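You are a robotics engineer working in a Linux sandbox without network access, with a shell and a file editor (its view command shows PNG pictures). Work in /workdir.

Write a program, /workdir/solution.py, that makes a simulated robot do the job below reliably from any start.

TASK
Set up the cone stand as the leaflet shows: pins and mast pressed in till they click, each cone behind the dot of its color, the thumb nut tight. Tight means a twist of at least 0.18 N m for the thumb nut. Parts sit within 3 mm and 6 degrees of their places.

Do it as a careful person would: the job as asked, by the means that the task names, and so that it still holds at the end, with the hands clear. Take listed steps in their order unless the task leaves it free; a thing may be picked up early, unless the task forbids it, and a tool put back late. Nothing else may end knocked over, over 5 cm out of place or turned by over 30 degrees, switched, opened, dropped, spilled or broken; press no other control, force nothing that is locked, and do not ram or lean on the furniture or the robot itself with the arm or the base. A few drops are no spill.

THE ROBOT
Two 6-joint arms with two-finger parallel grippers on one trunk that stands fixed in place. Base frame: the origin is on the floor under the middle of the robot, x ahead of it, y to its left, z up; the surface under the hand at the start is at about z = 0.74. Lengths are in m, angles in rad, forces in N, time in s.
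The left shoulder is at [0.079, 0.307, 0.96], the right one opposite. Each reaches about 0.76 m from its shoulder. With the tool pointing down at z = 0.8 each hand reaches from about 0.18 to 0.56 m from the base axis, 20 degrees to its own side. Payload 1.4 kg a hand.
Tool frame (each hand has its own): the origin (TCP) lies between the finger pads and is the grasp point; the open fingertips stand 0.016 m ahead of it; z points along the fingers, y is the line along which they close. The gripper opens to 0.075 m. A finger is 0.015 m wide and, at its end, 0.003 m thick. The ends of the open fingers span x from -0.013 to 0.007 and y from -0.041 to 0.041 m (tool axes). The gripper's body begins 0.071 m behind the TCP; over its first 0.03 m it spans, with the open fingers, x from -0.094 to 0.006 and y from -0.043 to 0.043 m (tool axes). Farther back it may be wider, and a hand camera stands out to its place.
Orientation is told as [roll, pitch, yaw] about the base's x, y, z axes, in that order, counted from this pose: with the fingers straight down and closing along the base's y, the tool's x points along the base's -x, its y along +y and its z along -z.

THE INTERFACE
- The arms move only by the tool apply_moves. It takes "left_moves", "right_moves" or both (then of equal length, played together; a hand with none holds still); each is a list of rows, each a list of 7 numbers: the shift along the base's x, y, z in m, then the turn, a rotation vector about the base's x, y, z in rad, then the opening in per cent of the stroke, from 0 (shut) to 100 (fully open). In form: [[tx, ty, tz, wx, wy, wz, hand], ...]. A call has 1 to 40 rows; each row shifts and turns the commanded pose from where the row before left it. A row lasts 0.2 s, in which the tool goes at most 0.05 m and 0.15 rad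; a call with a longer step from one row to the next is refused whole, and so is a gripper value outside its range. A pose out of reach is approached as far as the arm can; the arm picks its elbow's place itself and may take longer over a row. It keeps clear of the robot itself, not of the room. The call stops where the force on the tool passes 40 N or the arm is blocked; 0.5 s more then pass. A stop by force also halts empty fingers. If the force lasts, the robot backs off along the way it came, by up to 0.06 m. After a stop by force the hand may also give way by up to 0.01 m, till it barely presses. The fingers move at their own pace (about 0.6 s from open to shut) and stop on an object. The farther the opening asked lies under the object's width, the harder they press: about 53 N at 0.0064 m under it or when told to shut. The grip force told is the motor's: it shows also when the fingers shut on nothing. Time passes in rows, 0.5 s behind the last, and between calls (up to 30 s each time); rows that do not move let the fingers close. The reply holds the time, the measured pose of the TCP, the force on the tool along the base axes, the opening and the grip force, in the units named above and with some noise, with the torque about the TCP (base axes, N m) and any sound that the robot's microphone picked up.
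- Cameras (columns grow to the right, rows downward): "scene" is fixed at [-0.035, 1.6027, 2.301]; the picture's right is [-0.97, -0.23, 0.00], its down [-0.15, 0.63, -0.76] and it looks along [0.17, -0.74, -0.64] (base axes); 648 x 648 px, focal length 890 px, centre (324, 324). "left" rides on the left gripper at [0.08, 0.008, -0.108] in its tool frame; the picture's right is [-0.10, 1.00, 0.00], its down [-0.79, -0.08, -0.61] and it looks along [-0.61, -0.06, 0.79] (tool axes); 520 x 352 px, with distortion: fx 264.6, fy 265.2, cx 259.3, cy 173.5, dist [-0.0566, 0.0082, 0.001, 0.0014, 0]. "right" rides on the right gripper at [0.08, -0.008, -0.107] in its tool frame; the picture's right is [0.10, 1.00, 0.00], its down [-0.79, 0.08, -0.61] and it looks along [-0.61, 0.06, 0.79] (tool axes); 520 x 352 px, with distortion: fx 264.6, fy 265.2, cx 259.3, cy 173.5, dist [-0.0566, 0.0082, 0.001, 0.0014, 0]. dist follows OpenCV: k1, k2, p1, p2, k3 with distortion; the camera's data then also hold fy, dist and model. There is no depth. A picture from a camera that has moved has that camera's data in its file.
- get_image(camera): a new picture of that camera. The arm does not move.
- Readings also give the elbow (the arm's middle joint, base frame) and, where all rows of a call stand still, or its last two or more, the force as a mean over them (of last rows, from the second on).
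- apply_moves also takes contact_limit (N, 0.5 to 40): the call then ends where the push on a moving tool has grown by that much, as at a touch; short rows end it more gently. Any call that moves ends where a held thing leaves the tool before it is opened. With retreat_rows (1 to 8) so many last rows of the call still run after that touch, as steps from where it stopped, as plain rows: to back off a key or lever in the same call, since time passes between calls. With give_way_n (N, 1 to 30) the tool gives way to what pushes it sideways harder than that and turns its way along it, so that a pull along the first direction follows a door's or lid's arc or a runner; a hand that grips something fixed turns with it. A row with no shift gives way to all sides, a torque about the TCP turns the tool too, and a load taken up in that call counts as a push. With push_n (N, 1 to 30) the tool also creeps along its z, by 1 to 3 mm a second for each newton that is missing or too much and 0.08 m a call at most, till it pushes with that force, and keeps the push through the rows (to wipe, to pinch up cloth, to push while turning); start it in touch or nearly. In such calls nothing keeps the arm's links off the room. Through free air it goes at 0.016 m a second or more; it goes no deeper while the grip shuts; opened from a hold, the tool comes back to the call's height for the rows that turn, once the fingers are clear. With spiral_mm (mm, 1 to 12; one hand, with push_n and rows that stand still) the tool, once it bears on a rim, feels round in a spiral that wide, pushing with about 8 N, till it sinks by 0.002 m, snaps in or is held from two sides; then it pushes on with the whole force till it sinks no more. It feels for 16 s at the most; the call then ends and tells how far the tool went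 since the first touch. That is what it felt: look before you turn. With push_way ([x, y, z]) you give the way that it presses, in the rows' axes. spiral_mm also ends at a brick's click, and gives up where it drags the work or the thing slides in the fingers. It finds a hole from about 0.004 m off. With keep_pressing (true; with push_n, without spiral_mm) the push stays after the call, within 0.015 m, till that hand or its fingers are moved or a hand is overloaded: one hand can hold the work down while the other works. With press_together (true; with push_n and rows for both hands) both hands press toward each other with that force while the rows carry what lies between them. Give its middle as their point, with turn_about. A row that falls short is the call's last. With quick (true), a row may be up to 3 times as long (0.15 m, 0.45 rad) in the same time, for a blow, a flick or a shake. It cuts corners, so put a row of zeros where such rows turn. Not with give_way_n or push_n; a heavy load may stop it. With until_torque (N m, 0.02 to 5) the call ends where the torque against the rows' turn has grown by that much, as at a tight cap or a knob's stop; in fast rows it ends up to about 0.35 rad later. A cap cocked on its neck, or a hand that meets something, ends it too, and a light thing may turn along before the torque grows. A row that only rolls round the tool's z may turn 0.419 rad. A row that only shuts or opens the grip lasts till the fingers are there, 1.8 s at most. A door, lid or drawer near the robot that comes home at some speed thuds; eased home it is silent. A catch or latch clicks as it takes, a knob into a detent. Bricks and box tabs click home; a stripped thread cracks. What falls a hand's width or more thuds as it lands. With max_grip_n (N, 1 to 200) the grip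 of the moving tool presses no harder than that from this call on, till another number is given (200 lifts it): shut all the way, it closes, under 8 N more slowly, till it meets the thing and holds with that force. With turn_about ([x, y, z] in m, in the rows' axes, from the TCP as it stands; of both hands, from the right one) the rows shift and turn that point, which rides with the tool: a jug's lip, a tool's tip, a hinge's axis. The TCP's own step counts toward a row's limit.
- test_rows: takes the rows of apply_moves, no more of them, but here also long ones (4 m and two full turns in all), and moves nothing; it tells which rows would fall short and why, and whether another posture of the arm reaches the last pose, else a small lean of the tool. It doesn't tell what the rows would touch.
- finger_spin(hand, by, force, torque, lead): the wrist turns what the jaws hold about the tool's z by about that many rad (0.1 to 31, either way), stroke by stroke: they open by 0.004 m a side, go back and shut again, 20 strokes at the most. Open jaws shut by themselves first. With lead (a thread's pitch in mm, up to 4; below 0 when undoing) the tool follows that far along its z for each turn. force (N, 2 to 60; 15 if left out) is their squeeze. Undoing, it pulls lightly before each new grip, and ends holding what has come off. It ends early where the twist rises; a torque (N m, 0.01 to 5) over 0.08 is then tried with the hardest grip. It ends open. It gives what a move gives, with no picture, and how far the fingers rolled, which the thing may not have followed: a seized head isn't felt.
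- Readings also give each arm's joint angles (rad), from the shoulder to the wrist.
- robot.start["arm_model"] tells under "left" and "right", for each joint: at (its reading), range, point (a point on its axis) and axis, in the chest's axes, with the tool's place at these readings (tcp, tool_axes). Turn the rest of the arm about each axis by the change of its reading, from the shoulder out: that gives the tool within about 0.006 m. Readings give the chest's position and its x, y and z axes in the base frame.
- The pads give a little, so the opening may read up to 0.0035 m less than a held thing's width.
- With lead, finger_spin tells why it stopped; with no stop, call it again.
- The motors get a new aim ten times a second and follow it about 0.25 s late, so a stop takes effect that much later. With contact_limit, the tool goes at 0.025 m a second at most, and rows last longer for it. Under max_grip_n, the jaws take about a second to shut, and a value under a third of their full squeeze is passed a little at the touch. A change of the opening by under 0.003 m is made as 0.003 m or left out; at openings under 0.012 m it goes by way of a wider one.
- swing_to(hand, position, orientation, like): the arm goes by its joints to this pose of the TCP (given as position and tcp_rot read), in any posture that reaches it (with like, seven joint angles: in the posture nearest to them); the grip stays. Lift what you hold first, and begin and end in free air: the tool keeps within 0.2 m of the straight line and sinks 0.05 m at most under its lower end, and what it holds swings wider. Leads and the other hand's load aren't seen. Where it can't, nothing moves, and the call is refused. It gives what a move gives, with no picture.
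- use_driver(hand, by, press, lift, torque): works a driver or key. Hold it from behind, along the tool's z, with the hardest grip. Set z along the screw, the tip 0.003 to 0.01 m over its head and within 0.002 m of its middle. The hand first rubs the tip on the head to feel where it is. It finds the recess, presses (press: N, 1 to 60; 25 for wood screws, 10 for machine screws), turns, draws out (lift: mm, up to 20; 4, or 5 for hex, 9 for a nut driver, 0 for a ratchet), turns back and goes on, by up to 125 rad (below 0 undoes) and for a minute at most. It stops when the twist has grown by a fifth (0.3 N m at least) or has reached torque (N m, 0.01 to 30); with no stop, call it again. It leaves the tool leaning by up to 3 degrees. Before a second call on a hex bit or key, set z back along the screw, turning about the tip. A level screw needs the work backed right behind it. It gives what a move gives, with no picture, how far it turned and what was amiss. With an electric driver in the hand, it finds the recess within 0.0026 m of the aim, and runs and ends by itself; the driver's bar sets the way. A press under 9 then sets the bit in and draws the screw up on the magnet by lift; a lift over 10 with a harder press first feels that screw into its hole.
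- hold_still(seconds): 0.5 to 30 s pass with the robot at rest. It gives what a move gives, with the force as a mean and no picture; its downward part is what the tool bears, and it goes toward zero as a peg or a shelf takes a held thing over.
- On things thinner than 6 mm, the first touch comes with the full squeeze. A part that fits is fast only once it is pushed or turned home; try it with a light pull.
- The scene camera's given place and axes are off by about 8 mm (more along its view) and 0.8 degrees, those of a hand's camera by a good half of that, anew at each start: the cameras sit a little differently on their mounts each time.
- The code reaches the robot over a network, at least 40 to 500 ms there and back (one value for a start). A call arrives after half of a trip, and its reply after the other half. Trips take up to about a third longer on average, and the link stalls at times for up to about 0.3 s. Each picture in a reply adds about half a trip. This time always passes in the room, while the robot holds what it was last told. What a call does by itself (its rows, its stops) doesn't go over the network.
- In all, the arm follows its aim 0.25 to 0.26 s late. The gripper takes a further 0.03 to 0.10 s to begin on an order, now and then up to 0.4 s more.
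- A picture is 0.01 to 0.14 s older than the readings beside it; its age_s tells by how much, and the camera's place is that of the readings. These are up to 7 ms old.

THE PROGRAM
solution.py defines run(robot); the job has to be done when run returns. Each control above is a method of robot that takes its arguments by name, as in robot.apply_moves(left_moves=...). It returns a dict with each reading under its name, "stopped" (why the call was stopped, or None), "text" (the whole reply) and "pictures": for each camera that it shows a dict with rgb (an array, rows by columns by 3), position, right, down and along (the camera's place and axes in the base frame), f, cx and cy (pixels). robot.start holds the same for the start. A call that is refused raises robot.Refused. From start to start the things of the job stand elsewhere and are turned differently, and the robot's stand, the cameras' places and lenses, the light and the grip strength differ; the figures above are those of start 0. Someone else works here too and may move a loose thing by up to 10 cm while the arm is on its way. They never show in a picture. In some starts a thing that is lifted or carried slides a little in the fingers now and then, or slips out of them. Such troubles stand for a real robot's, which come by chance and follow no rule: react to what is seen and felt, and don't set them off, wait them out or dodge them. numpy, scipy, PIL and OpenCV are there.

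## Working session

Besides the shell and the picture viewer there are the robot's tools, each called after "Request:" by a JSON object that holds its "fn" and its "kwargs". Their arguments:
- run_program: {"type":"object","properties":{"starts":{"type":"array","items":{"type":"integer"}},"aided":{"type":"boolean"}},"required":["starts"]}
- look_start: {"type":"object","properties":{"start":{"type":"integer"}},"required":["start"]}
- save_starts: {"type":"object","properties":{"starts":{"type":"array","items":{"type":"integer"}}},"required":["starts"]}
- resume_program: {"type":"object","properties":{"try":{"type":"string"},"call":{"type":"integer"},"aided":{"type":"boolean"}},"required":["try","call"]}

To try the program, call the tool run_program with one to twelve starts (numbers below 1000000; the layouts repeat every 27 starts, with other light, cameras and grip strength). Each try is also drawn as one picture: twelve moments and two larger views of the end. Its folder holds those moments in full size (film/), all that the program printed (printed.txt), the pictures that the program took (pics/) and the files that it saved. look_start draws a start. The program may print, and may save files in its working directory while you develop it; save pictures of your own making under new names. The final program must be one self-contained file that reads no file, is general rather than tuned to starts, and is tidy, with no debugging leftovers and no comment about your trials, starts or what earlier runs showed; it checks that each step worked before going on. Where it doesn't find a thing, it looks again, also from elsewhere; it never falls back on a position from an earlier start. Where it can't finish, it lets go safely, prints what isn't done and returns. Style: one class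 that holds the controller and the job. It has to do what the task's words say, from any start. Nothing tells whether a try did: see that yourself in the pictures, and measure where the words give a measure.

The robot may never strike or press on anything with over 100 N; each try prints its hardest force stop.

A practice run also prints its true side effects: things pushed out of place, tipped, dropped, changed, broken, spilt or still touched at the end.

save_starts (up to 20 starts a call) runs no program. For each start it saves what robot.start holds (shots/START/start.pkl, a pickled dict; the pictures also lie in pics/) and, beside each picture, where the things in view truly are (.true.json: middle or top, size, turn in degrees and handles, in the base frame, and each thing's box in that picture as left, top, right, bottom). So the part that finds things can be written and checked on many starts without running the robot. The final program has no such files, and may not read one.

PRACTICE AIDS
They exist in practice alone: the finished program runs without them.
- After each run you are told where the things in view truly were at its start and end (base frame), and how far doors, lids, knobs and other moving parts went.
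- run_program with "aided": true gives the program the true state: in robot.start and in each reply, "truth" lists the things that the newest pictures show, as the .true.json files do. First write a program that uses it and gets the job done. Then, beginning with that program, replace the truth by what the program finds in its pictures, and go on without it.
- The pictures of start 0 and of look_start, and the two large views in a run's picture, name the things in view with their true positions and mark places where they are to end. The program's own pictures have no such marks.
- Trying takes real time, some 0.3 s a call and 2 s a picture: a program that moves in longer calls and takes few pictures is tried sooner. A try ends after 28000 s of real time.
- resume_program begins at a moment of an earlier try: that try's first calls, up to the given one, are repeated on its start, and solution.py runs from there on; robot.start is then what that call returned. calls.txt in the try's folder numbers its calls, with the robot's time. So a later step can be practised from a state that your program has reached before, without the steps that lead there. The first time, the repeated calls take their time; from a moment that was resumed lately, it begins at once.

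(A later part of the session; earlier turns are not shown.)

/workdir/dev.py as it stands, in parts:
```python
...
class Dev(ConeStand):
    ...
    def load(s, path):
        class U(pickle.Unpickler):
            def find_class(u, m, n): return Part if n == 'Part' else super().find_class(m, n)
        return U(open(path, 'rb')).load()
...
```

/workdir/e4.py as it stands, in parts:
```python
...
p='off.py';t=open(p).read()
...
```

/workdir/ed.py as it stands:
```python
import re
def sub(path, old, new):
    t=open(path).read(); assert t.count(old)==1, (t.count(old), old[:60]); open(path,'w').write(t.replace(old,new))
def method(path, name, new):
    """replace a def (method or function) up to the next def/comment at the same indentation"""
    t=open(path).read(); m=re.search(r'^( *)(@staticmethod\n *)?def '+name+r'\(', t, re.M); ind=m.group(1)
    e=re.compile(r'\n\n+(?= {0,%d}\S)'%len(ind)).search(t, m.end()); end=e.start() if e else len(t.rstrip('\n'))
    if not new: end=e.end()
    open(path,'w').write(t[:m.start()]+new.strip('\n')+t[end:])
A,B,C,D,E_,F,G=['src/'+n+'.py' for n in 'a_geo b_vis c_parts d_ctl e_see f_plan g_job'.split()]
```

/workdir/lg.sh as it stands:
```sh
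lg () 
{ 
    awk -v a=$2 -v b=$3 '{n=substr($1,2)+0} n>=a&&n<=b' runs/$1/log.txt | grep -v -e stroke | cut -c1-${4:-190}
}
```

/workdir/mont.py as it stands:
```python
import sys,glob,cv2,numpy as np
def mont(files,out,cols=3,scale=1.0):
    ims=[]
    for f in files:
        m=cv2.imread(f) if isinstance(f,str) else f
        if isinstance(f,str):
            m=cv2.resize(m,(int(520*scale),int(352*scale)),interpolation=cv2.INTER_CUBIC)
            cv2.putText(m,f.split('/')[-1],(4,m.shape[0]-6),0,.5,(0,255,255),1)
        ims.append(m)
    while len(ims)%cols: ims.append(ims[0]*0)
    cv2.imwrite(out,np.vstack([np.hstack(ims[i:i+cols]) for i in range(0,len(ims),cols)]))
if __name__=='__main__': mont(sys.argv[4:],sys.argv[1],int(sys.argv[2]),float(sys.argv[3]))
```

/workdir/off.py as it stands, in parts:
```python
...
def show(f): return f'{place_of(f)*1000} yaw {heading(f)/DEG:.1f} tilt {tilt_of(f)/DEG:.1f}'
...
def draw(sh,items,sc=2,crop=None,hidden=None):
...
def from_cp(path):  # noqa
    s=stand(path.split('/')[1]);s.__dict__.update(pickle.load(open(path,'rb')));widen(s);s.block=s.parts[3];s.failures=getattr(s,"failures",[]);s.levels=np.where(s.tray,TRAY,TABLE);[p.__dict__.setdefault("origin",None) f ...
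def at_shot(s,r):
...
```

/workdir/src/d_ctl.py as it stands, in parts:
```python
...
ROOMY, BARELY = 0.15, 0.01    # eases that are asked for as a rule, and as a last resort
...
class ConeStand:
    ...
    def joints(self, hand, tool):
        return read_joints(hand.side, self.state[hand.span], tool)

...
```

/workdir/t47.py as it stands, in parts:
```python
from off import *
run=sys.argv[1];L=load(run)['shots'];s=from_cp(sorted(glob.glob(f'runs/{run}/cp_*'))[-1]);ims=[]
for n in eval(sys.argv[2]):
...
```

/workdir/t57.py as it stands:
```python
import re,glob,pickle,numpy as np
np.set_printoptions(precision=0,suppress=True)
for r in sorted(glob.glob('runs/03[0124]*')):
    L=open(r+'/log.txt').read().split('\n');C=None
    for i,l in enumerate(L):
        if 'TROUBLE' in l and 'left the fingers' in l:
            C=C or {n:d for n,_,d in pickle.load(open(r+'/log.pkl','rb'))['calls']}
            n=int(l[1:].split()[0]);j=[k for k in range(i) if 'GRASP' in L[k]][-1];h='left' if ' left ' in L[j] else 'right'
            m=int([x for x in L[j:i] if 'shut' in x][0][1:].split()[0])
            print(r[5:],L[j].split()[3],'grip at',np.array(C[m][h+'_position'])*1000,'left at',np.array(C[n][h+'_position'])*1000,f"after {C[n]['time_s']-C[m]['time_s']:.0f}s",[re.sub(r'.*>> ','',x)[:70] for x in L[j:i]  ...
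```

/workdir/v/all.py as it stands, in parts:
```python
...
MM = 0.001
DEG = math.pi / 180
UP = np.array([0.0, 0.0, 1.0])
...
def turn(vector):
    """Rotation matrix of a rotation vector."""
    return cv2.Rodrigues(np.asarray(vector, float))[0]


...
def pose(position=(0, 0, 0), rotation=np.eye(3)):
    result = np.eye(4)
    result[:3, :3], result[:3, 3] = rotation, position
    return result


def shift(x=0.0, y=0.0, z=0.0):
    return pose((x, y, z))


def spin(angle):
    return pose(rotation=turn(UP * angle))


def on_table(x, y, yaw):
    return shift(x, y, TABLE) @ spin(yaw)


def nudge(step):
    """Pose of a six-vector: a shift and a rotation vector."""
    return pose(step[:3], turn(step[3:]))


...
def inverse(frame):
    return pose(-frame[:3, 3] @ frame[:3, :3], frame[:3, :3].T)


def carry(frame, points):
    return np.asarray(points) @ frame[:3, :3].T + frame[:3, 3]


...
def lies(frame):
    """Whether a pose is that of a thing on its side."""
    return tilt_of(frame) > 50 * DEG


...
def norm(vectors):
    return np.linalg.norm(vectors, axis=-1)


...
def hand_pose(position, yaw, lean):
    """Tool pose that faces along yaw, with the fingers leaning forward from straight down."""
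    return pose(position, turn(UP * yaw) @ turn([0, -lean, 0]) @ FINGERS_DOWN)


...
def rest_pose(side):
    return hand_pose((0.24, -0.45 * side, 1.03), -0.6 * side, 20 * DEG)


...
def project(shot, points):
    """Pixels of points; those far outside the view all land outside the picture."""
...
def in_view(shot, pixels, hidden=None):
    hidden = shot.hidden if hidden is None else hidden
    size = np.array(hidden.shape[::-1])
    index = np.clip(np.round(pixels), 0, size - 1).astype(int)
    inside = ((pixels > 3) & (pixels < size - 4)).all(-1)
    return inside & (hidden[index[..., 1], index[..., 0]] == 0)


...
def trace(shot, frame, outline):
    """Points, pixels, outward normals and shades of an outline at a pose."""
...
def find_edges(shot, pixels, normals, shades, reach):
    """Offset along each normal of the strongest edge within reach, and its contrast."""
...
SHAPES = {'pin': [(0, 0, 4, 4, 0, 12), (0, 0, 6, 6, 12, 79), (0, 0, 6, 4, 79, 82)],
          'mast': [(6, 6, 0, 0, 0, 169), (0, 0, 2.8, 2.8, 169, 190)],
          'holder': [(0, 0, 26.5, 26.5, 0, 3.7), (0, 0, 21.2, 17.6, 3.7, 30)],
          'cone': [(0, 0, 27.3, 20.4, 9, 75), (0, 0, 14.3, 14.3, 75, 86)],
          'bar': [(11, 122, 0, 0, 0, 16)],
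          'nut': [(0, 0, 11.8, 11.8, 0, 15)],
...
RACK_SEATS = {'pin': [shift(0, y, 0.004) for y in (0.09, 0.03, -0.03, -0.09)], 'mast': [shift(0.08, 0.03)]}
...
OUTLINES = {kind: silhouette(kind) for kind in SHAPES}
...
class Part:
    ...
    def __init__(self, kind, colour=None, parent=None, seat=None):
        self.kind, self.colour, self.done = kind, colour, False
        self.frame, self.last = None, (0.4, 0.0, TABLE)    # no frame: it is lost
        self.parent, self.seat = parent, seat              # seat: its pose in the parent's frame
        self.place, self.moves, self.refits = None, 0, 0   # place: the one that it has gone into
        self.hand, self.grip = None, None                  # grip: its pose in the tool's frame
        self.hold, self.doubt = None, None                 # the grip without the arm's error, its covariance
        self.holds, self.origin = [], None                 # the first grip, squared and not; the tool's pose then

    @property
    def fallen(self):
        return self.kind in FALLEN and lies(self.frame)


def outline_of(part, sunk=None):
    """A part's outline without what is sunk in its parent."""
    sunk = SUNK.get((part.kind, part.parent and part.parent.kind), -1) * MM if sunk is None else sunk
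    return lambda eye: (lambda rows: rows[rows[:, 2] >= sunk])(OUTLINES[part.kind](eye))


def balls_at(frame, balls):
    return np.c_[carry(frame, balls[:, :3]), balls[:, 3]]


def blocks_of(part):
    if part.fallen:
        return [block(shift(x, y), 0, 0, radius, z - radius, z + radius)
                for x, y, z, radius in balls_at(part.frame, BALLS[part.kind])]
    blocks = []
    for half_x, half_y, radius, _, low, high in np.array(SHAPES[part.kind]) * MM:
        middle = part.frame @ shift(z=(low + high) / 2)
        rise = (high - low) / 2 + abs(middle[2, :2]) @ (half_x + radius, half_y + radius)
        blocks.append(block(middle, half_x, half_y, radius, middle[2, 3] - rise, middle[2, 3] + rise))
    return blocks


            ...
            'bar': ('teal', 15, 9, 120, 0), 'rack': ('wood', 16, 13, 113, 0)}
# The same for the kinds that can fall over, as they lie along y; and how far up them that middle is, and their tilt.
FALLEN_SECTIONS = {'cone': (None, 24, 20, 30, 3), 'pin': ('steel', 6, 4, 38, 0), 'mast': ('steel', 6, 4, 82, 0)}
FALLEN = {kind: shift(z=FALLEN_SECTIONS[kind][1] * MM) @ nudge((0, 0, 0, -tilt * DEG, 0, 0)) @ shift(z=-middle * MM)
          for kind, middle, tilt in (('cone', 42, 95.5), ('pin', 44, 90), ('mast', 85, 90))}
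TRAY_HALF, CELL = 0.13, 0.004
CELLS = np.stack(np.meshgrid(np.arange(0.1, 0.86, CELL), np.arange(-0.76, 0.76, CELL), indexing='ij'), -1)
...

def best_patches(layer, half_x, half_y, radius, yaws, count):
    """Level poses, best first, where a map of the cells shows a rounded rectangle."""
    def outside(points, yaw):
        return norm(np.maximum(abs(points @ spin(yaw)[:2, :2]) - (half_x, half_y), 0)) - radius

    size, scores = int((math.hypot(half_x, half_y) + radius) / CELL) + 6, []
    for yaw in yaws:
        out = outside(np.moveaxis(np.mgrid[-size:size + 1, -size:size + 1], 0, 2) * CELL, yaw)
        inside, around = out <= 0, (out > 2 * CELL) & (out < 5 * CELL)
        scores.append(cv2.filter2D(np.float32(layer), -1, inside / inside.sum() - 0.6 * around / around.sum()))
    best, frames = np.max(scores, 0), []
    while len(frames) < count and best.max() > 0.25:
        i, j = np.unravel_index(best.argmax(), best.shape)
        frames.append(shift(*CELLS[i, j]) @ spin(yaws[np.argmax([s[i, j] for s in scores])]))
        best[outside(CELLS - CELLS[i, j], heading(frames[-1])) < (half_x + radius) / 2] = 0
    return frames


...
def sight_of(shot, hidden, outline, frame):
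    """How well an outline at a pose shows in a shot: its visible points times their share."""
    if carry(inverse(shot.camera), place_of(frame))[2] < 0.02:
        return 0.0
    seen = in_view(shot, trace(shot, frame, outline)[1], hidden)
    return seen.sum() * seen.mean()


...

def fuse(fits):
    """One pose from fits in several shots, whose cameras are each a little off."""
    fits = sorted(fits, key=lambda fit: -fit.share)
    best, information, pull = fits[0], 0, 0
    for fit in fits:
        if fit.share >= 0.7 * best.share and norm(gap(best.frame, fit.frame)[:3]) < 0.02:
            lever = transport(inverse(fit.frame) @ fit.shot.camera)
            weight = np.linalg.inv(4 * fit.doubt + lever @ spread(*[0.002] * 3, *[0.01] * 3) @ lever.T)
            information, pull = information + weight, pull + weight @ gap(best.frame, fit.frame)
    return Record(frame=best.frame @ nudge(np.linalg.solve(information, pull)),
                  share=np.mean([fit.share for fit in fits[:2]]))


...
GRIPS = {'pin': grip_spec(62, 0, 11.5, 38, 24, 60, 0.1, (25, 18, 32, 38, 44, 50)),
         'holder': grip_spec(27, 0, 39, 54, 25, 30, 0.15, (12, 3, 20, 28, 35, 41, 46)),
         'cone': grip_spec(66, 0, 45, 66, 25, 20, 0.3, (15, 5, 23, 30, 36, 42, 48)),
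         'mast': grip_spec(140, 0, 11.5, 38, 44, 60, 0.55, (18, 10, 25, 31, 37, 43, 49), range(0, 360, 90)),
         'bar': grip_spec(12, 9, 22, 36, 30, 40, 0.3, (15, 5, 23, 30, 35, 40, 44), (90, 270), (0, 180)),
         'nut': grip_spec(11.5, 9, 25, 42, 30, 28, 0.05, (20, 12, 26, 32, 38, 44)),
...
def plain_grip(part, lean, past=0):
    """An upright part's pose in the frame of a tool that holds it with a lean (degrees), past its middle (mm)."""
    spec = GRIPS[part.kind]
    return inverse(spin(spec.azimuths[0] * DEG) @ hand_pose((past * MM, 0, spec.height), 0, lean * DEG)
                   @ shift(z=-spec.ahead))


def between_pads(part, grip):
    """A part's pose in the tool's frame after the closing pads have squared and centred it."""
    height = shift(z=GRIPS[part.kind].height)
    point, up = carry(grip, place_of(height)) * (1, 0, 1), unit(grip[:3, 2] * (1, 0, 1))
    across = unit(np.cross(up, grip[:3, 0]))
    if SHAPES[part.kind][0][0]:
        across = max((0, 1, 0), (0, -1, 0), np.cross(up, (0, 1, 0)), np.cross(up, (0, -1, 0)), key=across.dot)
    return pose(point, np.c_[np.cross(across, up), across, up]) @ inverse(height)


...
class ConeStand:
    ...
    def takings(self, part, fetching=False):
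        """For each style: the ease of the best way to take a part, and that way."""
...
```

```bash
cd /workdir && cat > t58.py <<'EOF'
from off import *
# the first sight of each fallen part, or the best search shot, with the fitted outline
ims=[]
for run,n,kind in [('035_start166',448,'cone'),('035_start163',634,'mast'),('035_start167',613,'mast'),('035_start171',676,'mast'),('035_start172',594,'mast'),('035_start183',640,'mast'),('035_start169',226,'pin'),('035_start170',245,'pin'),('035_start174',420,'pin'),('035_start178',204,'pin'),('035_start179',93,'bar'),('035_start183',837,'bar')]:
    L=load(run)['shots'];s=from_cp(sorted(glob.glob(f'runs/{run}/cp_*'))[0])
    after=[r for r in L if r['n']>n][0];at_shot(s,after)
    ps=[p for p in s.parts if p.kind==kind and p.frame is not None and not p.parent and (lies(p.frame) or kind=='bar')]
    if not ps: print(run,'none');continue
    f=ps[0].frame;c=carry(f,UP*SHAPES[kind][-1][-1]*MM/2);best=None
    for r in [r for r in L if n-26<=r['n']<=n+8]:
        sh=at_shot(s,r);v=sight_of(sh,sh.hidden,OUTLINES[kind],f)
        if best is None or v>best[0]: best=v,sh,r['n']
    _,sh,k=best;m=draw(sh,[(f,OUTLINES[kind],(0,255,0))],1.6,(*project(sh,c),110));cv2.putText(m,f'{run[9:]}:{k} {kind}',(4,16),0,.5,(0,255,255),1);ims.append(m)
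mont(ims,'v/a.png',4)
EOF
python3 t58.py
```

```text
(no output)
```

View /workdir/v/a.png

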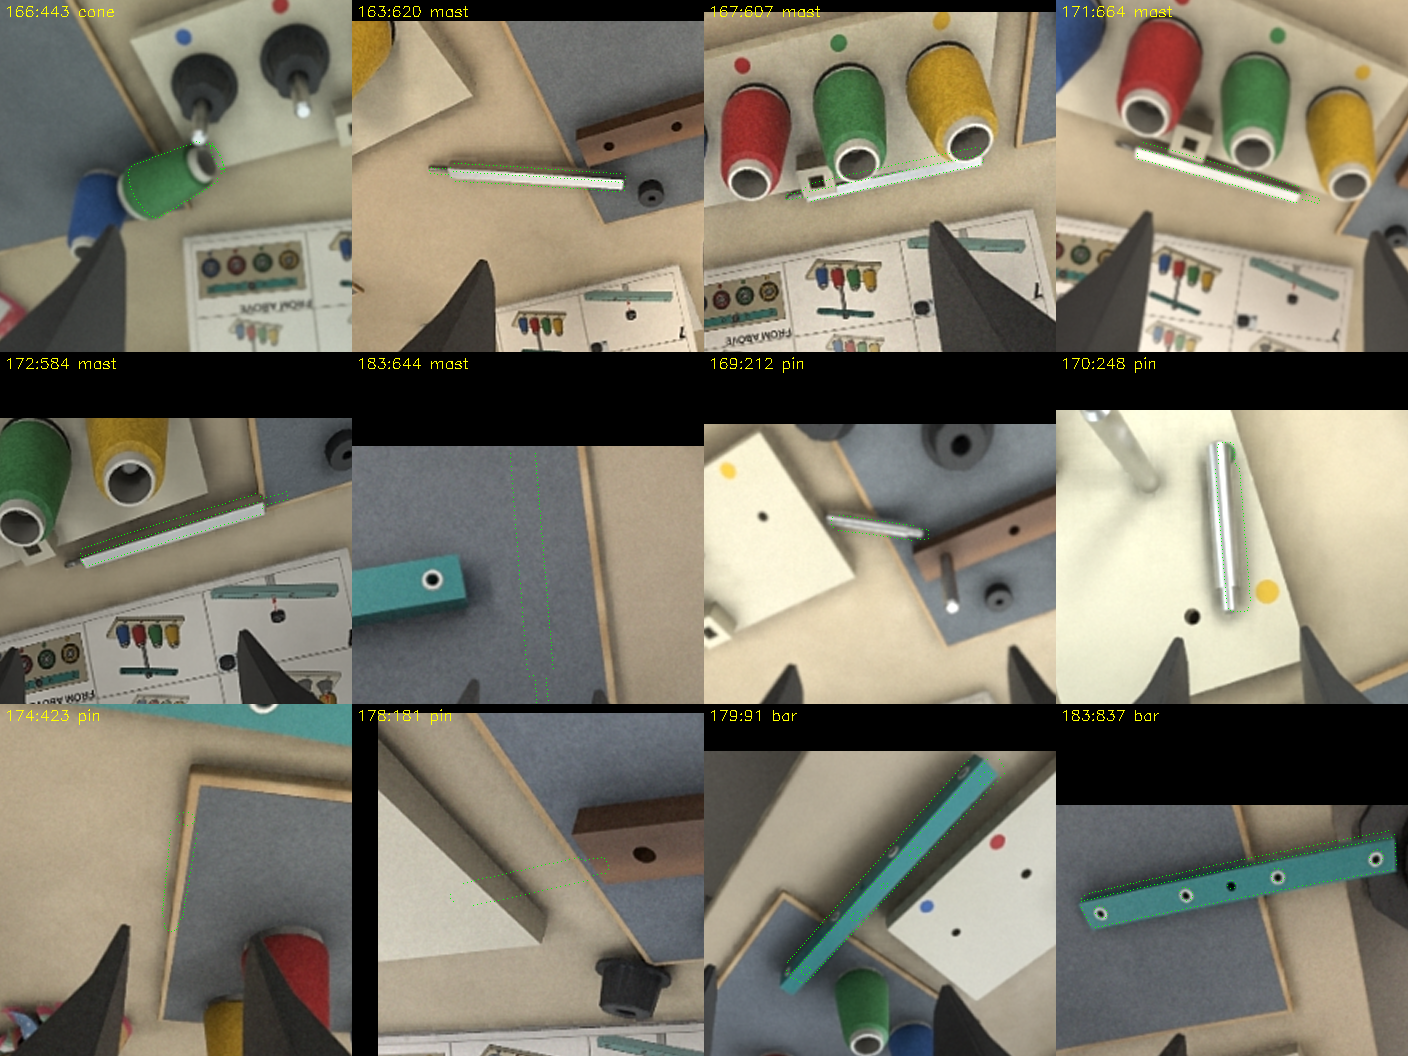

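```bash
cd /workdir && . lg.sh; lg 035_start183 668 870 150 | grep -v -e "  fit " -e wide -e "press" | head -90; python3 vw.py "035_start183:range(852,872)" 0.8 0 0 3
```

```text
[668 t1139] FOUND mast [557.6 140.3 741.2] yaw -4.3 tilt 85.8 None ERR [  6.9 -19.  -11.8] tilt 85.8/100
[668 t1139] GRASP mast  left az 90 lean 135 follow 1 roll 17 past 0 ease 0.01 [557.6 140.3 741.2] yaw -4.3 tilt 85.8
[671 t1147] TROUBLE RuntimeError('there is no room to take the mast that way') ['fit_next:2410', 'take:2010', 'hold:2000', 'grasp:2559', 'grasp:1979',
[671 t1147] recover
[680 t1162] GRASP mast  left az 90 lean 135 follow 1 roll 9 past 0 ease 0.01 [558.  134.7 737. ] yaw -3.3 tilt 84.1
[685 t1172] TROUBLE RuntimeError('there is no room to take the mast that way') ['fit_next:2410', 'take:2010', 'hold:2000', 'grasp:2559', 'grasp:1979',
[685 t1172] recover
[694 t1187] GRASP mast  left az 90 lean 68 follow 1 roll 0 past 0 ease 0.33 [558.4 137.2 734.8] yaw -0.8 tilt 81.2
[703 t1201]   shut 11.4
[705 t1203] measure mast [0.67] marks 0/0 grip [-0.7  0.5  0.   0.5  0.7 -0.1]
[705 t1203] DELIVER mast base [451.9  79.7 761. ] yaw 4.4 tilt 0.0
[705 t1203]   lookouts [array([  70.6, -281.3,  135.2]), array([-139.2, -286.7,  207. ])] 1.11
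[705 t1203]   lookouts [array([  59.6, -237.3,  114.1]), array([-289.3,  -20.7,  135.2])] 1.38
[707 t1217]   lookouts [array([  59.6, -237.3,  114.1]), array([-289.3,  -20.7,  135.2])] 1.38
[710 t1222] measure mast [0.82, 0.96] marks 106/108 grip [-0.4 -4.4 14.1 -0.  -0.1  0. ]
[710 t1222]     at [ 1.7  7.  71.1] ERR [ 0.4  0.6 -1.9] tilt 0.8/179
[717 t1237] measure mast [0.74, 0.75, 0.89] marks 146/170 grip [ 0.3 -0.3  3.1 -0.1 -0.4 -0.1]
[717 t1237]     at [-0.5 -0.2 29.4] ERR [0.2 0.4 1.4] tilt 0.6/179
[723 t1245] measure mast [0.81, 0.86] marks 60/84 grip [-1.  -0.6 -1.1  0.2  0.  -0. ]
[723 t1245]     at [ 1.  -1.   3.3] ERR [ 1.2 -0.6  0.3] tilt 0.5/180
[723 t1245]   softness 5.5
[732 t1259] confirm mast [0.84, 0.96] [-0.7 -0.2  0.4 -1.   3.1 -0.2]
[732 t1259]   placed False ERR [-4.2 -1.3  0.6] tilt 0.0/177
[732 t1259] checkpoint 15_mast call 732 cpu 225
[732 t1259] REFIT mast
[732 t1259] GRASP mast  left az 0 lean 18 follow 1 roll 0 past 0 ease 0.13 [451.8  79.8 761.6] yaw 4.4 tilt 0.0
[742 t1279]   shut 11.2
[742 t1279]   softness 3.8
[747 t1289]    >> stopped in row 6 (left hand): the arm was blocked; the commanded pose is now the measured one
[748 t1290]    >> stopped in row 5 (left hand): the arm was blocked; the commanded pose is now the measured one
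[748 t1290]   lookouts [array([  70.7, -281.3,  135.2]), array([-139.1, -286.7,  207. ])] 1.05
[752 t1297] measure mast [0.87, 0.81] marks 159/181 grip [-0.3 -0.9 -0.9 -0.1  2.4  0. ]
[752 t1297]     at [-0.6 -0.5 -0.3] ERR [-0.3  0.1 -0.4] tilt 2.7/176
[757 t1303] confirm mast [0.26, 0.26] [ 0.7  0.5  1.3 -0.1 -0.8  0.6]
[757 t1303]   placed False ERR [-11.2  -4.3   1.6] tilt 0.0/170
[757 t1303] checkpoint 16_mast call 757 cpu 232
[757 t1303] REFIT mast
[757 t1303] GRASP mast  left az 0 lean 18 follow 1 roll 0 past 0 ease 0.13 [451.9  79.6 761.6] yaw 4.4 tilt 0.0
[767 t1317]   shut 11.0
[767 t1317]   softness 3.8
[773 t1329]    >> stopped in row 5 (left hand): the arm was blocked; the commanded pose is now the measured one
[773 t1329]   lookouts [array([  70.6, -281.3,  135.2]), array([-139.3, -286.6,  207. ])] 1.05
[777 t1335] measure mast [0.32, 0.72] marks 154/180 grip [-3.8 -0.4  1.  -0.3  2.3  0.1]
[777 t1335]     at [-6.   0.5 -1.4] ERR [-12.6   0.9  -0.5] tilt 2.8/171
[782 t1341] confirm mast [0.63, 0.27] [ 0.6  0.1 -2.5 -0.   0.  -1.5]
[782 t1341]   placed False ERR [-11.2   0.7   1.6] tilt 0.0/171
[782 t1341] checkpoint 17_mast call 782 cpu 237
[782 t1341] REFIT mast
[782 t1341] GRASP mast  left az 0 lean 18 follow 1 roll 0 past 0 ease 0.13 [451.8  79.5 761.6] yaw 4.4 tilt 0.0
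[793 t1356]   shut 11.0
[793 t1356]   softness 3.8
[798 t1366]    >> stopped in row 6 (left hand): the arm was blocked; the commanded pose is now the measured one
[799 t1367]    >> stopped in row 5 (left hand): the arm was blocked; the commanded pose is now the measured one
[799 t1367]   lookouts [array([  70.6, -281.3,  135.2]), array([-139.3, -286.7,  207. ])] 1.06
[803 t1374] measure mast [0.99, 0.72] marks 151/171 grip [-12.8  -0.3 -46.2   0.1   9.1   0. ]
[803 t1374]     at [-11.2   0.1 -45.5] ERR [ -7.4   0.7 -45.7] tilt 9.1/171
[808 t1380] confirm mast [0.63, 0.24] [ 1.3 -0.  -1.2 -0.2 -0.2 -1.6]
[808 t1380]   placed True ERR [-11.2   0.7   1. ] tilt 0.0/171
[808 t1380] checkpoint 18_bar call 808 cpu 243
[808 t1380] GRASP bar  right az 90 lean 15 follow 1 roll 0 past 0 ease 0.75 [ 414.5 -238.8  745.8] yaw -88.8 tilt 0.7
[819 t1401]   shut 21.8
[821 t1402] measure bar [0.86] marks 0/0 grip [ 0.2 -1.6 -0.9 -0.4 -0.9 -0. ]
[821 t1402] DELIVER bar None [292. -28. 740.] yaw 0.0 tilt 0.0
[821 t1402] DROP bar 5 29
[823 t1409] TROUBLE RuntimeError('the bar has left the fingers') ['fit_next:2417', 'deliver:2566', 'deliver:2070', 'travel:1251', 'follow:1138', 'chec
[823 t1409] recover
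[837 t1432] FOUND bar [ 359.3 -246.9  747.6] yaw 86.3 tilt 1.4 None ERR [ 3.1 -1.5 -0.4] tilt 1.4/0
[837 t1432] GRASP bar  right az 270 lean 15 follow 1 roll 0 past 0 ease 0.75 [ 359.3 -246.9  747.6] yaw 86.3 tilt 1.4
[845 t1446]   shut 21.8
[847 t1448] measure bar [0.89] marks 19/20 grip [-0.3  2.8  2.3  0.3  1.8 -0.1]
[847 t1448] DELIVER bar None [292. -28. 740.] yaw 0.0 tilt 0.0
[848 t1455]   lookouts [] inf
[849 t1455] measure bar [0.94] marks 61/89 grip [-0.8  1.5 -4.4  0.8 -0.7  0. ]
[849 t1455]     at [ 1.5 -0.6 31.6] ERR [ 1.9  0.  -1.4] tilt 0.7/1
[851 t1457] measure bar [0.93] marks 50/50 grip [ 0.5 -0.8  0.4  0.1  0.1  0.2]
[851 t1457]     at [-0.5  0.5  3. ] ERR [ 1.9  0.  -1. ] tilt 0.2/0
[856 t1462]   placed False ERR [2.  1.4 0.6] tilt 1.9/0
[856 t1462] checkpoint 19_bar call 856 cpu 252
[856 t1462] GRASP bar  left az 270 lean 30 follow 1 roll 0 past 0 ease 0.75 [292.9 -26.  740.6] yaw -0.1 tilt 1.9
[868 t1483]   shut 21.8
[870 t1485] measure bar [0.9] marks 7/35 grip [-0.4  1.4 -2.  -0.2  0.1 -0. ]
[870 t1485] DELIVER bar mast [451.6  79.5 923. ] yaw 4.4 tilt 0.0
```

View /workdir/v/a.png

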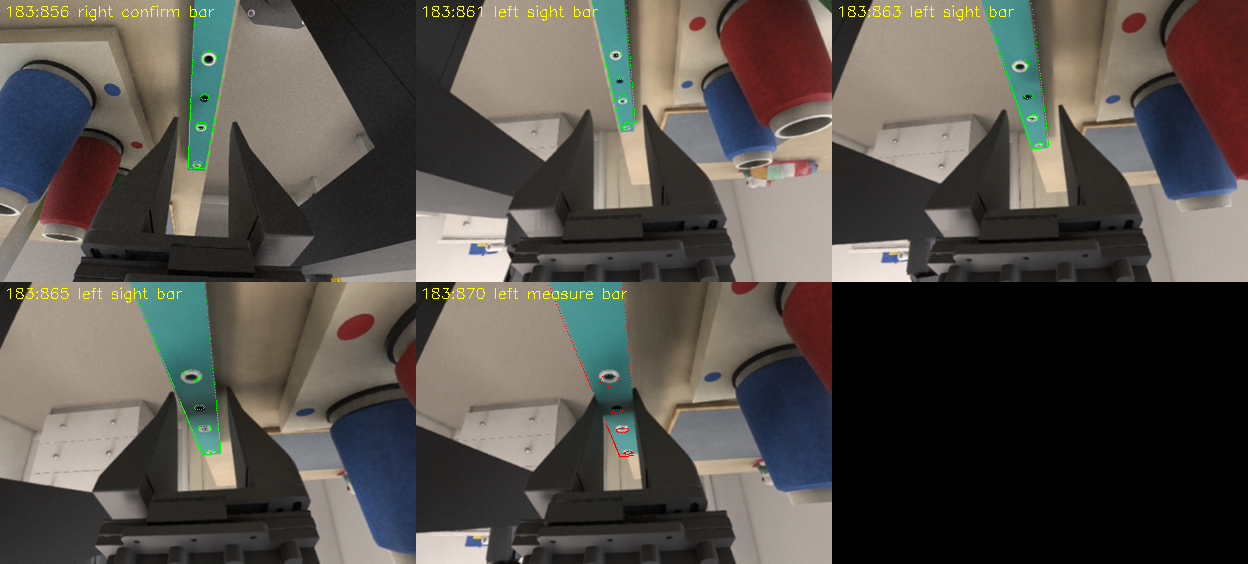

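```bash
cd /workdir && python3 t57.py 2>&1 | grep -e mast -e " bar" | cut -c1-100; cat t55.py; cat x7.py; . lg.sh; lg 035_start167 613 640 170 | grep -v "  fit " | head; python3 vw.py "035_start179:range(78,112)" 0.66 0 0 4
```

```text
031_start36 bar grip at [ 330. -395.  768.] left at [ 344. -347.  819.] after 5s ['stopped in row 5 
031_start39 bar grip at [ 309. -378.  761.] left at [ 311. -378.  794.] after 4s ['stopped in row 1 
031_start44 bar grip at [ 337. -233.  766.] left at [ 381. -223.  847.] after 5s ['stopped in row 3 
# plans for fallen parts, from the drop experiment
from t50 import *
np.set_printoptions(precision=0)
def pl(plan):
    w=plan.way
    return 'none' if not w or plan.ease==0 else f'{plan.part.kind} {plan.hand.name[0]} az{w.azimuth/DEG:.0f} l{w.lean/DEG:.0f} f{w.follow} r{w.roll/DEG:.0f} p{w.past*1000:.0f} e{plan.ease:.2f} -> '+(plan.place.parent.kind if plan.place.parent else show(plan.place.seat))
for run in sorted(glob.glob('runs/'+sys.argv[1])):
    s,R,T=fallen(run[5:]);shots=[toshot(s,r,True) for r in R]
    for h in s.hands: h.q=s.joints(h,rest_pose(h.side))
    for p in sorted(s.lost(),key=lambda p:p.kind!='mast'):
        if p.kind=='mast' and not any('mast' in t['name'] and t['tilt']>30 for t in T): continue
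        near=np.array(p.last);order=sorted(shots,key=lambda sh:norm((on_level(sh,np.array([[260,110.]]),TABLE)[0]-near)[:2]))
        s.identify(p,order[:6])
    for p in s.parts:
        if p.frame is not None and lies(p.frame):
            places=[q for q in s.free_places(p.kind) if q.colour==p.colour][:1];t=time.time()
            known=s.parts;s.parts=[q for q in known if q.frame is not None]
            for k in range(3):
                for s.least in (ROOMY,BARELY):
                    plan=s.best_move([p],places)
                    if plan.ease: break
                ax=p.frame[:3,2];print(run[9:] if k==0 else '     ',p.kind,place_of(p.frame)*1000,f'dir {math.atan2(ax[1],ax[0])/DEG:.0f}',pl(plan),f'{time.time()-t:.0f}s',flush=True)
                if plan.ease==0 or plan.place.parent or not lies(plan.place.seat): break
                old=p.frame;plan.part.moves+=1;s.put(plan.part,plan.place.seat)
            s.parts=known

# drop experiment: parts are let go on their way, then the table is photographed
def run(robot):
    s = Dev(robot); rng = np.random.default_rng(int(abs(robot.start['left_position'][0]) * 1e4) + int(robot.start['pictures']['left']['rgb'][::50, ::50].sum()))
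    try:
        s.survey(); s.checkpoint('00_start')
        for kind in ('cone', 'cone', 'pin', 'pin', 'mast', 'bar'):
            try:
                if kind == 'bar': s.mast.parent = None; s.put(s.mast, place_frame(s.places[0]))
                parts = [p for p in s.parts if p.kind == kind and p.frame is not None]; part = parts[rng.integers(len(parts))]
                place = [q for q in s.free_places(kind) if q.colour == part.colour]; place = place[rng.integers(len(place))]
                plan = s.next_plan([part], [place])
                if plan.ease == 0: s.note('no plan', kind); continue
                s.take(plan); hand = plan.hand; angle = max((e := s.settings(hand, part, part.grip, place)), key=e.get) * DEG
                def apply(hand, rows, aim, **o):
                    k = int(rng.uniform(0.05, 0.75) * len(rows)); s.note('DROP', kind, k, len(rows)); hand.order = 100.0; hand.load = part.hand = None; s.forget(part); del s.apply
                    return s.apply(hand, rows[:k] + [r[:6] + [100.0] for r in rows[k:]], aim, **o)
                s.apply = apply
                s.travel(hand, s.seated(part, place, angle, place.entry + 0.035))
                s.stay(hand, 5); s.park(hand)
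            except RuntimeError as e:
                s.note('TROUBLE', repr(e)); s.__dict__.pop('apply', None)
                try: s.recover()
                except RuntimeError: pass
        s.mast.frame = None; s.tag = 'search'; s.checkpoint('01_fallen')
        for hand in s.hands:
            s.park(s.other(hand))
            for view in HIGH_VIEWS + MORE_VIEWS: s.high_view(hand, *view)
        s.park(hand); s.checkpoint('02_seen')
    except Exception as e: print('CRASH', repr(e)); s.note('CRASH', traceback.format_exc())
    finally: s.save()
[613 t1121] FOUND mast [503.5 119.6 742.4] yaw 178.2 tilt 88.5 None ERR [ 2.4 -0.1 -1. ] tilt 88.5/90
[613 t1121] TROUBLE RuntimeError('there is no way to take the mast') ['fit_next:2410', 'take:2009']
[613 t1121] recover
[620 t1136] TROUBLE RuntimeError('there is no way to take the mast') ['fit_next:2410', 'take:2009']
[620 t1136] recover
[627 t1149] TROUBLE RuntimeError('there is no way to take the mast') ['fit_next:2410', 'take:2009']
[627 t1149] recover
[634 t1162] TROUBLE RuntimeError('there is no way to take the mast') ['fit_next:2410', 'take:2009']
[634 t1162] recover
```

View /workdir/v/a.png

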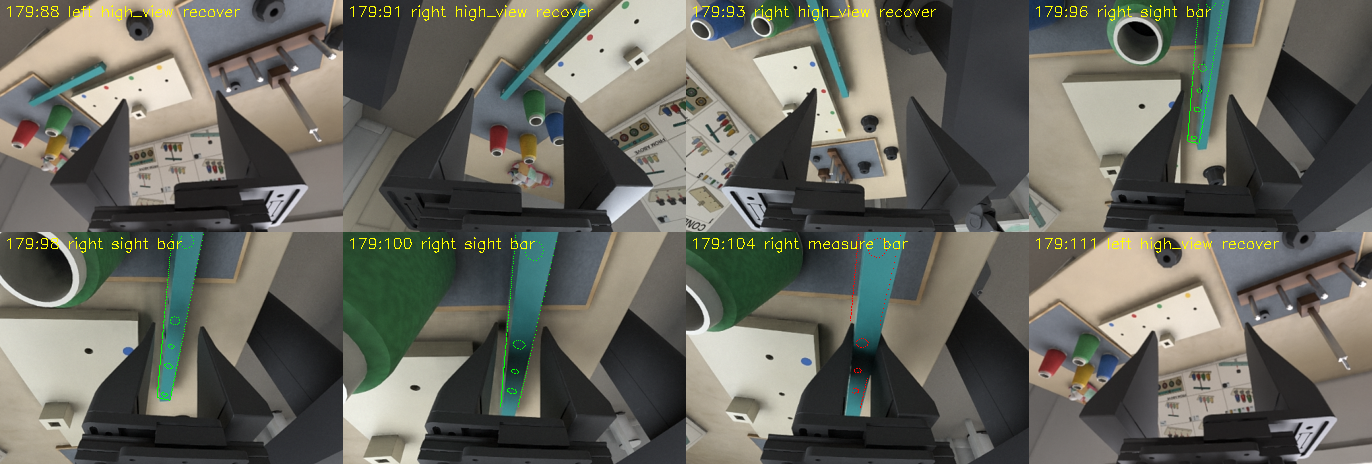

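```bash
cd /workdir && cat > t59.py <<'EOF'
from off import *
def state(run,n):
    L=load(run)['shots'];cps=sorted(glob.glob(f'runs/{run}/cp_*'));s=from_cp([c for c in cps if 'mast' in c][0])
    at_shot(s,[r for r in L if r['n']>n][0])
    for h in s.hands: h.q=s.joints(h,rest_pose(h.side));h.opening=.075
    return s
def best(s,p):
    T=s.takings(p,True);k=max(T,key=lambda k:T[k][0]);w=T[k][1]
    return f'{sum(v[0]>0 for v in T.values())} styles, best {k} {T[k][0]:.2f}'+(f' roll {w.roll/DEG:.0f}' if w else '')
if __name__=='__main__':
  for run,n in [('035_start163',634),('035_start167',613),('035_start171',676),('035_start172',594)]:
    s=state(run,n);s.least=BARELY;p=s.mast;print(run,show(p.frame),'axis',p.frame[:3,2]*10,'base',show(s.base.frame),'grip at',carry(p.frame,UP*.14)*1000)
    print('  as is',best(s,p))
    GRIPS['mast'].wide=.024;print('  narrow',best(s,p))
    c=s.clutter;s.clutter=[];print('  narrow, no leaflet',best(s,p));s.clutter=c
    parts=s.parts;s.parts=[p];print('  narrow, no parts',best(s,p));s.clutter=[];print('  narrow, nothing',best(s,p));s.parts=parts;s.clutter=c
    for h in (.02,.05,.085,.115,.158):
        GRIPS['mast'].height=h;print('  narrow, height',h,best(s,p))
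    GRIPS['mast'].height=.14;GRIPS['mast'].wide=.038
EOF
python3 t59.py
```

```text
035_start163 [548.1  88.1 752.6] yaw 154.7 tilt 92.4 axis [-4.3 -9.  -0.4] base [ 349.3 -145.4  740. ] yaw 2.5 tilt 0.0 grip at [488.3 -38.4 746.7]
  as is 15 styles, best ('right', -65, 0) 0.86 roll 0
  narrow 15 styles, best ('right', -65, 0) 0.86 roll 0
  narrow, no leaflet 15 styles, best ('right', -65, 0) 0.86 roll 0
  narrow, no parts 15 styles, best ('right', -65, 0) 0.86 roll 0
  narrow, nothing 15 styles, best ('right', -65, 0) 0.86 roll 0
  narrow, height 0.02 10 styles, best ('right', -56, 0) 0.54 roll 0
  narrow, height 0.05 15 styles, best ('right', -56, 0) 0.13 roll 0
  narrow, height 0.085 12 styles, best ('right', -65, 0) 0.88 roll 0
  narrow, height 0.115 14 styles, best ('right', -65, 0) 0.87 roll 0
  narrow, height 0.158 16 styles, best ('right', -80, 0) 0.86 roll 0
035_start167 [503.5 119.6 742.4] yaw 178.2 tilt 88.5 axis [ -0.3 -10.    0.3] base [415.1 -27.1 740. ] yaw -3.1 tilt 0.0 grip at [499.1 -20.3 746.2]
  as is 0 styles, best ('left', 56, 0) 0.00
  narrow 0 styles, best ('left', 56, 0) 0.00
  narrow, no leaflet 0 styles, best ('left', 56, 0) 0.00
  narrow, no parts 16 styles, best ('right', -65, 0) 0.83 roll 0
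  narrow, nothing 16 styles, best ('right', -65, 0) 0.83 roll 0
  narrow, height 0.02 0 styles, best ('left', 56, 0) 0.00
  narrow, height 0.05 0 styles, best ('left', 56, 0) 0.00
  narrow, height 0.085 0 styles, best ('left', 56, 0) 0.00
  narrow, height 0.115 0 styles, best ('left', 56, 0) 0.00
  narrow, height 0.158 0 styles, best ('left', 56, 0) 0.00
035_start171 [495.8 -76.2 746.2] yaw -4.0 tilt 90.6 axis [ 0.7 10.  -0.1] base [403.5 -24.3 740. ] yaw -6.1 tilt 0.0 grip at [505.7  63.5 744.7]
  as is 0 styles, best ('left', 56, 0) 0.00
  narrow 5 styles, best ('right', 135, 0) 0.19 roll -9
  narrow, no leaflet 5 styles, best ('right', 135, 0) 0.19 roll -9
  narrow, no parts 6 styles, best ('left', -50, 0) 0.79 roll 0
  narrow, nothing 6 styles, best ('left', -50, 0) 0.79 roll 0
  narrow, height 0.02 4 styles, best ('right', 135, 0) 0.28 roll 0
  narrow, height 0.05 4 styles, best ('left', -50, 0) 0.31 roll 0
  narrow, height 0.085 5 styles, best ('left', -50, 0) 0.24 roll 0
  narrow, height 0.115 4 styles, best ('right', 135, 0) 0.23 roll -9
  narrow, height 0.158 3 styles, best ('right', 135, 0) 0.17 roll -9
035_start172 [513.1  27.4 740.1] yaw 2.2 tilt 86.2 axis [-0.4 10.   0.7] base [413.2   5.5 740. ] yaw 1.7 tilt 0.0 grip at [507.5 166.9 749.4]
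  as is 14 styles, best ('left', 75, 0) 0.58 roll 0
  narrow 15 styles, best ('left', 75, 0) 0.84 roll 0
  narrow, no leaflet 15 styles, best ('left', 75, 0) 0.84 roll 0
  narrow, no parts 18 styles, best ('left', -80, 0) 0.87 roll 0
  narrow, nothing 18 styles, best ('left', -80, 0) 0.87 roll 0
  narrow, height 0.02 15 styles, best ('left', -65, 0) 0.62 roll 0
  narrow, height 0.05 16 styles, best ('left', -65, 0) 0.63 roll 0
  narrow, height 0.085 17 styles, best ('left', -80, 0) 0.72 roll 0
  narrow, height 0.115 15 styles, best ('left', -80, 0) 0.72 roll 0
  narrow, height 0.158 15 styles, best ('left', -80, 0) 0.88 roll 0
```

```bash
cd /workdir && cat > t60.py <<'EOF'
from off import *
run='035_start179';L=load(run)['shots'];s=from_cp(sorted(glob.glob(f'runs/{run}/cp_*'))[0]);ims=[]
for r in L:
    if r['n'] in (88,91,93,96,98):
        sh=at_shot(s,r);c=np.array([.373,-.205,.757]);ims.append(draw(sh,[],4,(*project(sh,c),55)))
r=[r for r in L if r['n']<77 and r['tag'].startswith('sight')][0];sh=at_shot(s,r);ims.append(draw(sh,[],4,(*project(sh,carry(s.bar.frame,UP*.016)),55)))
mont(ims,'v/a.png',3)
EOF
python3 t60.py
```

```text
(no output)
```

View /workdir/v/a.png

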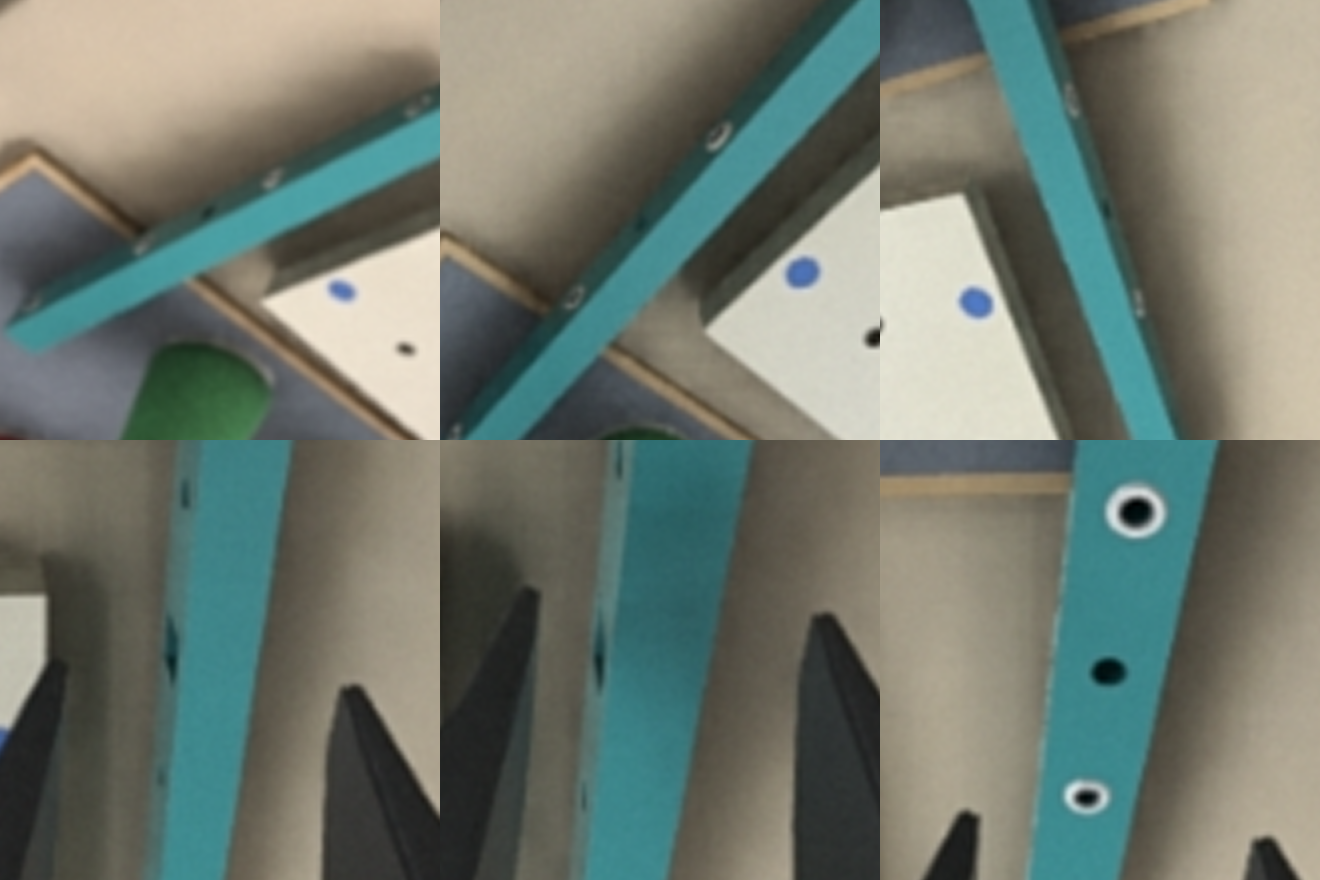

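```bash
cd /workdir && cat > e30.py <<'EOF'
from ed import *
# ---- parts
sub(C,"""        self.holds, self.origin = [], None                 # the first grip, squared and not; the tool's pose then

    @property
    def fallen(self):
        return self.kind in FALLEN and lies(self.frame)
""","""        self.holds, self.origin = [], None                 # the first grip, squared and not; the tool's pose then
        self.stance = np.eye(4)                            # for a bar on its side, the upright frame to take it by

    @property
    def middle(self):
        return carry(self.frame, UP * MIDDLES.get(self.kind, 0) * MM)

    @property
    def fallen(self):
        return self.kind in FALLEN and lies(self.frame)

    @property
    def on_edge(self):
        return lies(self.stance)

    @property
    def wide(self):
        \"\"\"How far the fingers open for it; less for a fallen rod, which may lie close to something.\"\"\"
        return GRIPS[self.kind].wide - 0.012 * (self.fallen and self.kind in RACK_SEATS)
""")
sub(C,"""def blocks_of(part):
    if part.fallen:""","""def blocks_of(part):
    if lies(part.frame):""")
sub(C,"""# The same for the kinds that can fall over, as they lie along y; and how far up them that middle is, and their tilt.
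FALLEN_SECTIONS = {'cone': (None, 24, 20, 30, 3), 'pin': ('steel', 6, 4, 38, 0), 'mast': ('steel', 6, 4, 82, 0)}
FALLEN = {kind: shift(z=FALLEN_SECTIONS[kind][1] * MM) @ nudge((0, 0, 0, -tilt * DEG, 0, 0)) @ shift(z=-middle * MM)
          for kind, middle, tilt in (('cone', 42, 95.5), ('pin', 44, 90), ('mast', 85, 90))}
""","""# The same for the kinds that can fall over, as they lie along y; how far up them that middle is; and their poses then.
FALLEN_SECTIONS = {'cone': (None, 24, 20, 30, 3), 'pin': ('steel', 6, 4, 38, 0), 'mast': ('steel', 6, 4, 82, 0)}
MIDDLES = {'cone': 42, 'pin': 46, 'mast': 84.5, 'bar': 8}
FALLEN = {kind: shift(z=FALLEN_SECTIONS[kind][1] * MM) @ pitch(-tilt * DEG) @ shift(z=-MIDDLES[kind] * MM)
          for kind, tilt in (('cone', 95.5), ('pin', 90), ('mast', 90))}
ON_EDGE = shift(z=0.011) @ roll(90 * DEG) @ shift(z=-MIDDLES['bar'] * MM)
TIPPING = shift(z=0.017) @ roll(40 * DEG) @ shift(z=-MIDDLES['bar'] * MM)    # from where the bar falls upright
""")
sub(C,"""def best_patches(""","""def rolled(kind, angle):
    \"\"\"A kind's turn about its own y through its middle.\"\"\"
    return shift(z=MIDDLES[kind] * MM) @ roll(angle) @ shift(z=-MIDDLES[kind] * MM)


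def best_patches(""")
sub(C,"""def fuse(fits):""","""def evidence(sights, own, rival):
    \"\"\"How well fitted outlines lie on edges after one move, counting only where they would not after a rival one.\"\"\"
    total = 0.0
    for sight in sights:
        _, pixels, normals, shades = trace(sight.shot, sight.frame @ own, sight.outline)
        apart = norm(pixels[:, None] - trace(sight.shot, sight.frame @ rival, sight.outline)[1]).min(1) > 2
        offsets, contrast = find_edges(sight.shot, pixels, normals, shades, 2)
        total += (((contrast > 0.06) & (abs(offsets) < 1.2)) - 0.4) @ (apart & in_view(sight.shot, pixels, sight.hidden))
    return total


def fuse(fits):""".replace('apart','distinct'))
sub(C,"""    return inverse(spin(spec.azimuths[0] * DEG) @ hand_pose((past * MM, 0, spec.height), 0, lean * DEG)
                   @ shift(z=-spec.ahead))""","""    return inverse(part.stance @ spin(spec.azimuths[0] * DEG) @ hand_pose((past * MM, 0, spec.height), 0, lean * DEG)
                   @ shift(z=-spec.ahead))""")
sub(C,"""    height = shift(z=GRIPS[part.kind].height)
    point, up""","""    height, grip = shift(z=GRIPS[part.kind].height), grip @ part.stance
    point, up""")
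sub(C,"np.c_[np.cross(across, up), across, up]) @ inverse(height)","np.c_[np.cross(across, up), across, up]) @ inverse(part.stance @ height)")
sub(A,"""def on_table(""","""def pitch(angle):
    \"\"\"A turn about x, which raises one end of a thing that runs along y.\"\"\"
    return pose(rotation=turn((angle, 0, 0)))


def roll(angle):
    \"\"\"A turn about y, which tips a thing that runs along y over sideways.\"\"\"
    return pose(rotation=turn((0, angle, 0)))


def on_table(""")
EOF
grep -n -w -e roll -e pitch src/*.py | cut -c1-170
```

```text
src/a_geo.py:168:    pitch = math.atan2(-m[2, 0], m[0, 0])
src/a_geo.py:169:    out = math.hypot(wrist[0], wrist[1]) - SHOULDER_OUT - WRIST * math.cos(pitch)
src/a_geo.py:170:    up = wrist[2] + WRIST * math.sin(pitch)
src/a_geo.py:178:    return np.array([side * swing, q2, q3, pitch - q2 - q3 + math.pi / 2,
src/c_parts.py:68:            edges = np.roll(rim, -1, 0) - rim
src/c_parts.py:80:                    walls = unit(np.cross(other - eye, np.roll(other, -1, 0) - eye))
src/e_see.py:112:        starts = [part.frame @ middle @ pose(rotation=turn((0, roll, 0))) @ inverse(middle)
src/e_see.py:113:                  for roll in ((0, -0.4, 0.4) if part.kind == 'bar' and part.parent is None else (0,))]
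src/e_see.py:200:        roll, pitch = (0.01, 0.03) if slim else (0.04, 0.05)
src/e_see.py:201:        loose = lever @ spread(0.002, 0.001, 0.003, roll, pitch, roll) @ lever.T
src/f_plan.py:7:        A way gives the hand's azimuth in the part's frame, its lean, its roll, the share of the part's
src/f_plan.py:13:        tool = (frame @ spin(way.azimuth) @ pose(rotation=turn((way.roll, 0, 0)))
src/f_plan.py:81:        fits += [(1, roll) for roll in (-9, 9, -17, 17) + (-24, 24) * fetching if part.parent is None]
src/f_plan.py:84:            for follow, roll in fits:
src/f_plan.py:85:                worth = 1 - (abs(roll) + (1 - follow) * tilt_of(part.frame) / DEG) / 30
src/f_plan.py:87:                    way = Record(azimuth=azimuth * DEG, lean=lean * DEG, follow=follow, roll=roll * DEG, past=past * MM)
src/f_plan.py:128:                middle = Record(azimuth=(low + high) / 2 * DEG, lean=lean * DEG, follow=1, roll=0, past=0)
```

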